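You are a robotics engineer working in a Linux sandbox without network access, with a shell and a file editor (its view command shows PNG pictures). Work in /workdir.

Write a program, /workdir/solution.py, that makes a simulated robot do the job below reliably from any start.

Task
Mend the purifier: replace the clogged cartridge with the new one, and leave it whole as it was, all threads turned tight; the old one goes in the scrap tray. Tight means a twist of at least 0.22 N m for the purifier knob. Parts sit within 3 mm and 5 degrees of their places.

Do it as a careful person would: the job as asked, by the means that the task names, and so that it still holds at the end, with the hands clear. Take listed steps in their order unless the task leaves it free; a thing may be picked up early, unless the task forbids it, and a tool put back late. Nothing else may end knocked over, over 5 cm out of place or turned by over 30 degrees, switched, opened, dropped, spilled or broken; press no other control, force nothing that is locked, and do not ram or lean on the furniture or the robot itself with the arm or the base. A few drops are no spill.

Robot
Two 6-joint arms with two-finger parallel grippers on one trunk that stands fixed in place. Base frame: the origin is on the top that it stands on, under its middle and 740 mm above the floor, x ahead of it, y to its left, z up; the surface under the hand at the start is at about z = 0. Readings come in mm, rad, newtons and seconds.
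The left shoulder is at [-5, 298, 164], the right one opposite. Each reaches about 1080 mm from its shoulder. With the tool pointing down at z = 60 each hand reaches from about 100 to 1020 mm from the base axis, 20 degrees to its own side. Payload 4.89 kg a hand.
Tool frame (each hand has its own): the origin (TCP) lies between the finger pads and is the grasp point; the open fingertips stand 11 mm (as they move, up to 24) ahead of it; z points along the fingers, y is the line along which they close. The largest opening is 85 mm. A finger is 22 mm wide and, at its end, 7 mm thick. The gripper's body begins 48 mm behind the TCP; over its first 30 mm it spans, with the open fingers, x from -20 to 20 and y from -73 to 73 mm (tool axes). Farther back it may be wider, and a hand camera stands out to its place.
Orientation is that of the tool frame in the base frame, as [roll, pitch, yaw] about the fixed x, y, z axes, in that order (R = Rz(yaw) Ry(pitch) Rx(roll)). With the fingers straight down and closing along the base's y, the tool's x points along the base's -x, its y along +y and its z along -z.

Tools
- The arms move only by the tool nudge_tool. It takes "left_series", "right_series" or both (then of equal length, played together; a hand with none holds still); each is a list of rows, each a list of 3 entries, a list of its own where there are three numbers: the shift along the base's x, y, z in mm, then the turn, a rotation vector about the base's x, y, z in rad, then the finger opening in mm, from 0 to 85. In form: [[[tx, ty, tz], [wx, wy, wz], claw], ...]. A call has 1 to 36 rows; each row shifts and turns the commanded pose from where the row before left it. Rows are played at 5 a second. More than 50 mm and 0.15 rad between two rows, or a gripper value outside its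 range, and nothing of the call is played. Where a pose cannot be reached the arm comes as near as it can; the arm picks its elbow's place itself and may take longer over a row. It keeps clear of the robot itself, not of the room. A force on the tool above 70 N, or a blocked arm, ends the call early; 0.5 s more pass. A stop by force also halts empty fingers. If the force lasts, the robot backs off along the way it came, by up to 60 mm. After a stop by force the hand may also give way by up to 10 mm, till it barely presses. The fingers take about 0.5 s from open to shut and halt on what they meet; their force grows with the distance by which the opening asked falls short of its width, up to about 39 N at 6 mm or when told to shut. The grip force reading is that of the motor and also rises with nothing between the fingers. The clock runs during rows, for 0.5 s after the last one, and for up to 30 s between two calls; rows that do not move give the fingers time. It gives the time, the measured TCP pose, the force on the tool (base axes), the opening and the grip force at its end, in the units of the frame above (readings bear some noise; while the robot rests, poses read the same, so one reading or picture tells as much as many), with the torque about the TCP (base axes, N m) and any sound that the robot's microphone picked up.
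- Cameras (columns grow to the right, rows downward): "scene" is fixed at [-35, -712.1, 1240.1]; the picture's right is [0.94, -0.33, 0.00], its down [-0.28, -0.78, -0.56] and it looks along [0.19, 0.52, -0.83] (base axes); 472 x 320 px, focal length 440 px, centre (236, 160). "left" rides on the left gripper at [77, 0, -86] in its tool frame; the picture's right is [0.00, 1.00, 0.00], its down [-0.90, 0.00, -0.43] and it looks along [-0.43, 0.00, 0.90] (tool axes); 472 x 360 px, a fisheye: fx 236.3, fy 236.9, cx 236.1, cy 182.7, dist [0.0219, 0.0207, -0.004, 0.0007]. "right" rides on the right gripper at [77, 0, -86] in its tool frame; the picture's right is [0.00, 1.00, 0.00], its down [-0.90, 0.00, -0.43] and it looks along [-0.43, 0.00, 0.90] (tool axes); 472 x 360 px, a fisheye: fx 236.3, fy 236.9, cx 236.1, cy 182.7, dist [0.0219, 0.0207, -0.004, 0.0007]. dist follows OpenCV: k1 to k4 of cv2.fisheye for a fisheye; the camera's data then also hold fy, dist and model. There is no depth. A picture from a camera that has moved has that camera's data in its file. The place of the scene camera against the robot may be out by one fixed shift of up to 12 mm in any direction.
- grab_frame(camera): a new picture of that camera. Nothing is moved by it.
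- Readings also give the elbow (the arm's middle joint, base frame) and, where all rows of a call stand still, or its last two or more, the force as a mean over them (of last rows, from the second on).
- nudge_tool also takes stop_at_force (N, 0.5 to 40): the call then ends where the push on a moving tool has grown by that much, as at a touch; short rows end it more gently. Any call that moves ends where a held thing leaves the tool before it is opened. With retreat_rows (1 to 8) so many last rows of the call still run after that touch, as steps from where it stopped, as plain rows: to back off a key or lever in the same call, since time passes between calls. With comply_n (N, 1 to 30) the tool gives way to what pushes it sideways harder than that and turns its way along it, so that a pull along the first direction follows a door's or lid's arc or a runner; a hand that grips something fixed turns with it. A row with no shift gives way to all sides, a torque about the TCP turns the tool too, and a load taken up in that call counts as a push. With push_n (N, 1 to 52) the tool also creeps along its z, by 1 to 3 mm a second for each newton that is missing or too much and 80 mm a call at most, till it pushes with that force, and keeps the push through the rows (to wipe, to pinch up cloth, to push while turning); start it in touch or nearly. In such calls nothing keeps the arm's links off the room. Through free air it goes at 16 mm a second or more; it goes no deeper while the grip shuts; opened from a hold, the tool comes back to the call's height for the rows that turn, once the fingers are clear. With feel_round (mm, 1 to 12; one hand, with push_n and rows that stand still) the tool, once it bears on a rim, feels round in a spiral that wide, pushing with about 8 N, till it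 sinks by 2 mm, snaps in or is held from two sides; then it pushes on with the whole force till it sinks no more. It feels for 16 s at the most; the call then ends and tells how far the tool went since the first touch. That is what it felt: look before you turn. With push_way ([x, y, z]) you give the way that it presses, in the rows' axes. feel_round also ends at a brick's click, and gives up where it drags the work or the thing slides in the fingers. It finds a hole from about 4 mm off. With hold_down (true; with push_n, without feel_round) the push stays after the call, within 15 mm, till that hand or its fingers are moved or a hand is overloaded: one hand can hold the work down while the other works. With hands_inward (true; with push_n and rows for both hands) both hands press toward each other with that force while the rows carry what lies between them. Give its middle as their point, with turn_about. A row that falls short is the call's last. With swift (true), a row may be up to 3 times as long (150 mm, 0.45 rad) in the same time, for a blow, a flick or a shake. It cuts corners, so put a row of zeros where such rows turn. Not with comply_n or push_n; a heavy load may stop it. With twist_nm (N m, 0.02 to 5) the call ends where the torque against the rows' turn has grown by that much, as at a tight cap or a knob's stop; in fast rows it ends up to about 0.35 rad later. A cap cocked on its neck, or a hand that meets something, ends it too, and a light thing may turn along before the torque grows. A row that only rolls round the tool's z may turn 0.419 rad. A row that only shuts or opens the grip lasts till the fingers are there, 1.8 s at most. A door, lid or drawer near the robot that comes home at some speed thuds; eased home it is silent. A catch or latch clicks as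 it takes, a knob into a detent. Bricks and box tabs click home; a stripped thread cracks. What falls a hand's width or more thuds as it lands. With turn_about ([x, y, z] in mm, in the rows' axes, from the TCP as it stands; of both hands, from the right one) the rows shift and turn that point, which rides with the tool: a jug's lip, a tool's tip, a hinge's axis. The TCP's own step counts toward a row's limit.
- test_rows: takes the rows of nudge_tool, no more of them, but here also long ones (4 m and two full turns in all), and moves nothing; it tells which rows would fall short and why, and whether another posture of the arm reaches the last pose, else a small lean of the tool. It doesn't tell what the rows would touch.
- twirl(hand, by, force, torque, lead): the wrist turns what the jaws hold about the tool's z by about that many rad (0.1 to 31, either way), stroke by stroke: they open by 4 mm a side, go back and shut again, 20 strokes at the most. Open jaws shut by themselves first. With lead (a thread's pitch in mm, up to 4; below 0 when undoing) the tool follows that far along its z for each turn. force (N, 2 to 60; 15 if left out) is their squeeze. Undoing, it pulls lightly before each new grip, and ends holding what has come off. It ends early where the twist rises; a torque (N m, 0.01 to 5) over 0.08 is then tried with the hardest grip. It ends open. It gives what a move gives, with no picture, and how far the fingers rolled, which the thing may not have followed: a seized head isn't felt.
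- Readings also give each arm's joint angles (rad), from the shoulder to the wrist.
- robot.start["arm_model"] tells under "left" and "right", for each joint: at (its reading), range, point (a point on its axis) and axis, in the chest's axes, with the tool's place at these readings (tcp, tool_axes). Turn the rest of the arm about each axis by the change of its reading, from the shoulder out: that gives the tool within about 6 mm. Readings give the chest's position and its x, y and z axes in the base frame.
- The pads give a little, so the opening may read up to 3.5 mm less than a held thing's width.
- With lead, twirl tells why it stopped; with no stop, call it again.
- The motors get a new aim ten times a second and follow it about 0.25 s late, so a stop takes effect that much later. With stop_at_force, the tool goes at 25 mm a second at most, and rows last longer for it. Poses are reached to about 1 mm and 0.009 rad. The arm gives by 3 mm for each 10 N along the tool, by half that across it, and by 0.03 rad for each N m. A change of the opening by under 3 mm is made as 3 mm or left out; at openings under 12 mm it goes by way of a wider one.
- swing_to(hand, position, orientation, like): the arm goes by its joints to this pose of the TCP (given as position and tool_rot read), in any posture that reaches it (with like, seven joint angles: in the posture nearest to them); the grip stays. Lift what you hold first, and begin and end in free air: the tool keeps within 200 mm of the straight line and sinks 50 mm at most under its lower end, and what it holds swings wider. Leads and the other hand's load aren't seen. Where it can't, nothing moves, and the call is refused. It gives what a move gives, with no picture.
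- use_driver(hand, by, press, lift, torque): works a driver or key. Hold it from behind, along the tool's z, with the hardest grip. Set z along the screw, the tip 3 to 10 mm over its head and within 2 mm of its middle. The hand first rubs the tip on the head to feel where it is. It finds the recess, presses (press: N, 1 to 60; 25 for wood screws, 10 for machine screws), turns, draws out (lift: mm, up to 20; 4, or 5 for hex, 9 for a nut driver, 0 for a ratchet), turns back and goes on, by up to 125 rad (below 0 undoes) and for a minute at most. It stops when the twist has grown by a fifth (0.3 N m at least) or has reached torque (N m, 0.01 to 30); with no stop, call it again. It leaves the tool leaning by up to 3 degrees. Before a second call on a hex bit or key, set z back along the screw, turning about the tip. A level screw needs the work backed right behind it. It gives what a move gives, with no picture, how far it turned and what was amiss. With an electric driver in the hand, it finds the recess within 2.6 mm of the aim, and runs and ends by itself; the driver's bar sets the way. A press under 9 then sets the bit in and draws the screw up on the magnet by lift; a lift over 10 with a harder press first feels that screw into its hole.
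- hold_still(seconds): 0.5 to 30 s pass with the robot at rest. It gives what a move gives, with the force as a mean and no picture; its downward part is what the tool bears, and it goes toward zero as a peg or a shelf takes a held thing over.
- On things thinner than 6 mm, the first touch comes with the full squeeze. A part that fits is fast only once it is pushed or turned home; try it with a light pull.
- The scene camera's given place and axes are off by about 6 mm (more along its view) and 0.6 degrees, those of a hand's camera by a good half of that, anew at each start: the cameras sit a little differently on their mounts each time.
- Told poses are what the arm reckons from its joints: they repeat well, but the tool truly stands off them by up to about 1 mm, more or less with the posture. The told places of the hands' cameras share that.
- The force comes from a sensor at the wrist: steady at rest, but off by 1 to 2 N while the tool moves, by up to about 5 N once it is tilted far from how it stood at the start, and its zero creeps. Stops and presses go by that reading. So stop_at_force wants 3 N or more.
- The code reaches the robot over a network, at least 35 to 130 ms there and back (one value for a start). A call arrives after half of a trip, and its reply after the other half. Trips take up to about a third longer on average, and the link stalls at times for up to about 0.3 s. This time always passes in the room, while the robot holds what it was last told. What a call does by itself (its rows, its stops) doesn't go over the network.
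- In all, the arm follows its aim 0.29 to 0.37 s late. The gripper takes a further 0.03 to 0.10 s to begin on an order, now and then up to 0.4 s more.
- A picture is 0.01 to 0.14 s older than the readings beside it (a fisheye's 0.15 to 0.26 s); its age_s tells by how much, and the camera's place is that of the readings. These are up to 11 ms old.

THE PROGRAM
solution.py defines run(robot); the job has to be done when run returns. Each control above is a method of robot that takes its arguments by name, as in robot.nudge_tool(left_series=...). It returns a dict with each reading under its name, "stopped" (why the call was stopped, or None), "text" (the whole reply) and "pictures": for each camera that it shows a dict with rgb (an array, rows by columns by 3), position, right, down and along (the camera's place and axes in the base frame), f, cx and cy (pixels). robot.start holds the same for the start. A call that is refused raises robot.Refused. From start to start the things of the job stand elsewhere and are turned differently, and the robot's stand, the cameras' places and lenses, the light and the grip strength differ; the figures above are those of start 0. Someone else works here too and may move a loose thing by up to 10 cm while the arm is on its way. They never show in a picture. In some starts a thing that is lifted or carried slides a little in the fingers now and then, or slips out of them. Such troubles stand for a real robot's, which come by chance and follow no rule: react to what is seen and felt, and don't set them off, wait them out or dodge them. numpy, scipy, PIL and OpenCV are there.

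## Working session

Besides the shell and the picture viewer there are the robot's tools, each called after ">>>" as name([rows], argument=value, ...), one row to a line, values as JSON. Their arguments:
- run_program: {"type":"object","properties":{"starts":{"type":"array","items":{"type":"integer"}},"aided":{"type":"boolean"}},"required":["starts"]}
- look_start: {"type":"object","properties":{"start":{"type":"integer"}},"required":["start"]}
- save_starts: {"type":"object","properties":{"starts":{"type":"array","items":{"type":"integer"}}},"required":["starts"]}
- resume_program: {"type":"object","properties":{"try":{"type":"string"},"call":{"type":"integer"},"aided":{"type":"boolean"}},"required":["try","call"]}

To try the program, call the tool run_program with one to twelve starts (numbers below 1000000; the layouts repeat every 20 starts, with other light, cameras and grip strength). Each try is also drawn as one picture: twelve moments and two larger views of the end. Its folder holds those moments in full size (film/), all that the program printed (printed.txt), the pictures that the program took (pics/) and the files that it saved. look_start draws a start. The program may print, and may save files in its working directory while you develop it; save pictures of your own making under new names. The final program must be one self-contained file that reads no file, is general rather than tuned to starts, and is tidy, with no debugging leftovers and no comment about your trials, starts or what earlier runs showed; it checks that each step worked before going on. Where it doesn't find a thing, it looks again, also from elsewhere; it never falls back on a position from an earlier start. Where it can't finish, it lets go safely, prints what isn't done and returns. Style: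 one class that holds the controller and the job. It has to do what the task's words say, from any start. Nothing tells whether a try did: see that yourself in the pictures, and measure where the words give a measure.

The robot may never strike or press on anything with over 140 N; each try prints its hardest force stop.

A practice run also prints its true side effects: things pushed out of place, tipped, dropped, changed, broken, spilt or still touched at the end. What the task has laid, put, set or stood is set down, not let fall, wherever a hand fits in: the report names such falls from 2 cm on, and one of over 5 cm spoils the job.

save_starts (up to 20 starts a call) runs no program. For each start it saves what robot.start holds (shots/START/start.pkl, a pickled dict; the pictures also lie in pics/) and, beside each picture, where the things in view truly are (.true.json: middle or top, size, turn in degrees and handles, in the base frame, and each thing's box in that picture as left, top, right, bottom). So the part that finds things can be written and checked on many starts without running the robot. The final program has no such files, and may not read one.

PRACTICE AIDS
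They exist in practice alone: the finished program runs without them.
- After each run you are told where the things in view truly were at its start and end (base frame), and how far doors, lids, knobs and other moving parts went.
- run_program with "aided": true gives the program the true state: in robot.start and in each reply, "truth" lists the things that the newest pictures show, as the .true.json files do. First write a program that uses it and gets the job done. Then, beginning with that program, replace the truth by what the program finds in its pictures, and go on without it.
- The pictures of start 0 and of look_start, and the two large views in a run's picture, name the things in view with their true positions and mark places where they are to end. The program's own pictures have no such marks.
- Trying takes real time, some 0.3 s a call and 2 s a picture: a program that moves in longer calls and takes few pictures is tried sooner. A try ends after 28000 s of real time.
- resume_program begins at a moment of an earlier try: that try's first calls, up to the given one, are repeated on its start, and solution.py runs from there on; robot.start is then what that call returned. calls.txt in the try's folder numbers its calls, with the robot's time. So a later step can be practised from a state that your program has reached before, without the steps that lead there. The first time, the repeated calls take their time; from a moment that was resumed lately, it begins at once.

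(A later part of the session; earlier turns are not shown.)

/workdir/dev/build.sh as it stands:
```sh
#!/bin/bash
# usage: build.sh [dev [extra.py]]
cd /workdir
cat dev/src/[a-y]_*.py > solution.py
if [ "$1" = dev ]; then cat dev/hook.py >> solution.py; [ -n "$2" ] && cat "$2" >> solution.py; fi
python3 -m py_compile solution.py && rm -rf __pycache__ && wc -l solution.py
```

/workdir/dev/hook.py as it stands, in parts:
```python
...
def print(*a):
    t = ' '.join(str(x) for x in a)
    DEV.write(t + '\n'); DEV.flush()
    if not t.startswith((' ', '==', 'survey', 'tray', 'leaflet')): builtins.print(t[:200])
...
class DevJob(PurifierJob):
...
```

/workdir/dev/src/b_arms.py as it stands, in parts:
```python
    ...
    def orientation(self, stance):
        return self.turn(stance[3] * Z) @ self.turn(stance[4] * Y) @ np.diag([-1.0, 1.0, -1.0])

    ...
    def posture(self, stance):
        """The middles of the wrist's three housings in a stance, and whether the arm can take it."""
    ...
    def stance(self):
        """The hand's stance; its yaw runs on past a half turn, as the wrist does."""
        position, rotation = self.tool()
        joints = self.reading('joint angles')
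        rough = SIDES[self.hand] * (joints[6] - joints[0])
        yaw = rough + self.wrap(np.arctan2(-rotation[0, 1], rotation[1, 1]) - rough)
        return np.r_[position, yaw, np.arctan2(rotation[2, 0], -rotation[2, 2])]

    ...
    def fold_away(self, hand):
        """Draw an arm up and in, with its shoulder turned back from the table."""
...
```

View /tmp/m.png

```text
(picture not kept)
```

View /workdir/start0/pics/000_scene.png

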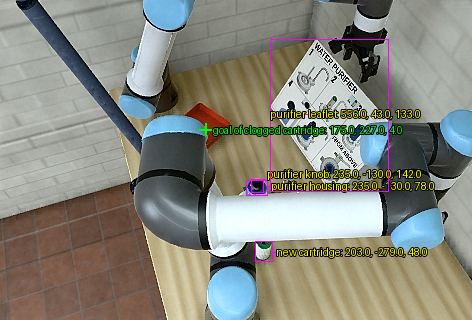

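```bash
cd /workdir
cat > dev/x_testrows.py <<'E'


def run(robot):
    job = DevJob(robot)
    job.fold_away('right')
    def test(goal):
        start = job.stance()
        legs = [start, np.r_[(start[:2] + goal[:2]) / 2, 300, (start[3:] + goal[3:]) / 2], np.r_[goal[:2], 300, goal[3:]], goal]
        rows = [[list(map(float, b[:3] - a[:3])), list(map(float, Rotation.from_matrix(job.orientation(b) @ job.orientation(a).T).as_rotvec())), 60.0] for a, b in zip(legs, legs[1:])]
        t = time.time()
        r = robot.test_rows(left_series=rows)
        builtins.print(goal, job.posture(goal)[1], {k: v for k, v in r.items() if k != 'pictures'} if len(r) < 8 else (list(r), r['text']), round(time.time() - t, 2))
    for g in ([186, -401, 86, -1.2, 0], [186, -401, 86, 0, 0], [186, -401, 86, 0, -0.55], [186, -401, 86, -2.5, 0], [60, -60, 40, -1.2, 0], [175, 227, 90, -0.4, 0], [300, 0, 30, 2.9, 0], [900, -500, 30, -1, 0]):
        test(np.array(g, float))
E
dev/build.sh dev dev/x_testrows.py
```

```text
1054 solution.py
```

>>> run_program(starts=[8], aided=true)

```text
start 8: the program ran to its end; ended at 7 s after 9 calls; force stops 0; side effects: none; picture: runs/015_start8/film.png
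truly, at the start (base frame, mm): new cartridge middle [186.0, -401.0, 48.0], turned 67.0 degrees; purifier housing middle [285.0, -130.0, 78.0], turned -90.0 degrees; purifier knob middle [285.0, -130.0, 142.0], turned -90.0 degrees; scrap tray top [252.0, 232.0, 4.0], turned 86.0 degrees; purifier leaflet middle [629.0, 45.0, 133.0], turned -103.0 degrees
truly, at the end (base frame, mm): new cartridge middle [186.0, -401.0, 48.0], turned 67.0 degrees; purifier housing middle [285.0, -130.0, 78.0], turned -90.0 degrees; purifier knob middle [285.0, -130.0, 142.0], turned -90.0 degrees; scrap tray top [252.0, 232.0, 4.0], turned 86.0 degrees; purifier leaflet middle [629.0, 45.0, 133.0], turned -103.0 degrees
 20.0], 'yaw': -90.0, 'tilt': 0, 'foot_top_z': [132.0, 152.0]}, {'name': 'scrap tray', 'top': [252.0, 232.0, 4.0], 'size': [140.0, 120.0], 'yaw': 86.0}, {'name': 'purifier leaflet', 'centre': [629.0, 45.0, 133.0], 'size': [420.0, 193.0, 265.0], 'yaw': -103.0, 'tilt': 0, 'foot_top_z': [0.0, 265.0]}]} 0.11
[300.    0.   30.    2.9   0. ] False {'stopped': None, 'text': 'left hand would fall short: row 2, 3 (row 2: joint 6 at its end (1 is at the shoulder); short by 35.0 mm and 0.576 rad; another posture of the arm reaches the last pose)', 'left hand would fall short': 'row 2, 3 (row 2: joint 6 at its end (1 is at the shoulder); short by 35.0 mm and 0.576 rad; another posture of the arm reaches the last pose)', 'truth': [{'name': 'new cartridge', 'centre': [186.0, -401.0, 48.0], 'size': [42.0, 42.0, 95.0], 'yaw': 67.0, 'tilt': 0, 'foot_top_z': [0.0, 95.0]}, {'name': 'purifier housing', 'centre': [285.0, -130.0, 78.0], 'size': [58.0, 58.0, 108.0], 'yaw': -90.0, 'tilt': 0, 'foot_top_z': [24.0, 132.0]}, {'name': 'purifier knob', 'centre': [285.0, -130.0, 142.0], 'size':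 [36.0, 36.0, 20.0], 'yaw': -90.0, 'tilt': 0, 'foot_top_z': [132.0, 152.0]}, {'name': 'scrap tray', 'top': [252.0, 232.0, 4.0], 'size': [140.0, 120.0], 'yaw': 86.0}, {'name': 'purifier leaflet', 'centre': [629.0, 45.0, 133.0], 'size': [420.0, 193.0, 265.0], 'yaw': -103.0, 'tilt': 0, 'foot_top_z': [0.0, 265.0]}]} 0.13
[ 900. -500.   30.   -1.    0.] False {'stopped': None, 'text': 'left hand would fall short: row 1, 2, 3 (row 1: joint 3 at its end (1 is at the shoulder); short by 119.0 mm and 0.175 rad; no clear posture reaches the last pose from here)', 'left hand would fall short': 'row 1, 2, 3 (row 1: joint 3 at its end (1 is at the shoulder); short by 119.0 mm and 0.175 rad; no clear posture reaches the last pose from here)', 'truth': [{'name': 'new cartridge', 'centre': [186.0, -401.0, 48.0], 'size': [42.0, 42.0, 95.0], 'yaw': 67.0, 'tilt': 0, 'foot_top_z': [0.0, 95.0]}, {'name': 'purifier housing', 'centre': [285.0, -130.0, 78.0], 'size': [58.0, 58.0, 108.0], 'yaw': -90.0, 'tilt': 0, 'foot_top_z': [24.0, 132.0]}, {'name': 'purifier knob', 'centre': [285.0, -130.0, 142.0], 'size': [36.0, 36.0, 20.0], 'yaw': -90.0, 'tilt': 0, 'foot_top_z': [132.0, 152.0]}, {'name': 'scrap tray', 'top': [252.0, 232.0, 4.0], 'size': [140.0, 120.0], 'yaw': 86.0}, {'name': 'purifier leaflet', 'centre': [629.0, 45.0, 133.0], 'size': [420.0, 193.0, 265.0], 'yaw': -103.0, 'tilt': 0, 'foot_top_z': [0.0, 265.0]}]} 0.18
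```

```bash
cd /workdir && sed "s/, 'truth'.*//" runs/015_start8/printed.txt | cut -c1-330
```

```text
[ 186.  -401.    86.    -1.2    0. ] True {'stopped': None, 'text': 'left hand would fall short: row 3 (row 3: the arm would meet the other arm; short by 104.0 mm and 0.0 rad; no clear posture reaches the last pose from here; it does with the tool turned by [-0.192, 0.489, 0.0] rad about the base axes)', 'left hand would fall sh
[ 186. -401.   86.    0.    0.] True {'stopped': None, 'text': 'left hand would fall short: row 3 (row 3: the arm would meet the other arm; short by 75.0 mm and 0.0 rad; no clear posture reaches the last pose from here; it does with the tool turned by [-0.367, 0.367, 0.0] rad about the base axes)', 'left hand would fall short': 
[ 186.  -401.    86.     0.    -0.6] True {'stopped': None, 'text': 'left hand would fall short: row 2, 3 (row 2: the arm would meet the other arm; short by 22.0 mm and 0.017 rad; no clear posture reaches the last pose from here)', 'left hand would fall short': 'row 2, 3 (row 2: the arm would meet the other arm; short by 22.0 mm
[ 186.  -401.    86.    -2.5    0. ] True {'stopped': None, 'text': 'left hand would fall short: row 3 (row 3: the arm would meet the other arm; short by 12.0 mm and 0.0 rad; no clear posture reaches the last pose from here; it does with the tool turned by [-0.262, 0.035, 0.0] rad about the base axes)', 'left hand would fall sho
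[ 60.  -60.   40.   -1.2   0. ] True {'stopped': None, 'text': 'every row is in reach', 'every row is in reach': ''
[175.  227.   90.   -0.4   0. ] True {'stopped': None, 'text': 'every row is in reach', 'every row is in reach': ''
[300.    0.   30.    2.9   0. ] False {'stopped': None, 'text': 'left hand would fall short: row 2, 3 (row 2: joint 6 at its end (1 is at the shoulder); short by 35.0 mm and 0.576 rad; another posture of the arm reaches the last pose)', 'left hand would fall short': 'row 2, 3 (row 2: joint 6 at its end (1 is at the shoulder); sh
[ 900. -500.   30.   -1.    0.] False {'stopped': None, 'text': 'left hand would fall short: row 1, 2, 3 (row 1: joint 3 at its end (1 is at the shoulder); short by 119.0 mm and 0.175 rad; no clear posture reaches the last pose from here)', 'left hand would fall short': 'row 1, 2, 3 (row 1: joint 3 at its end (1 is at the should
```

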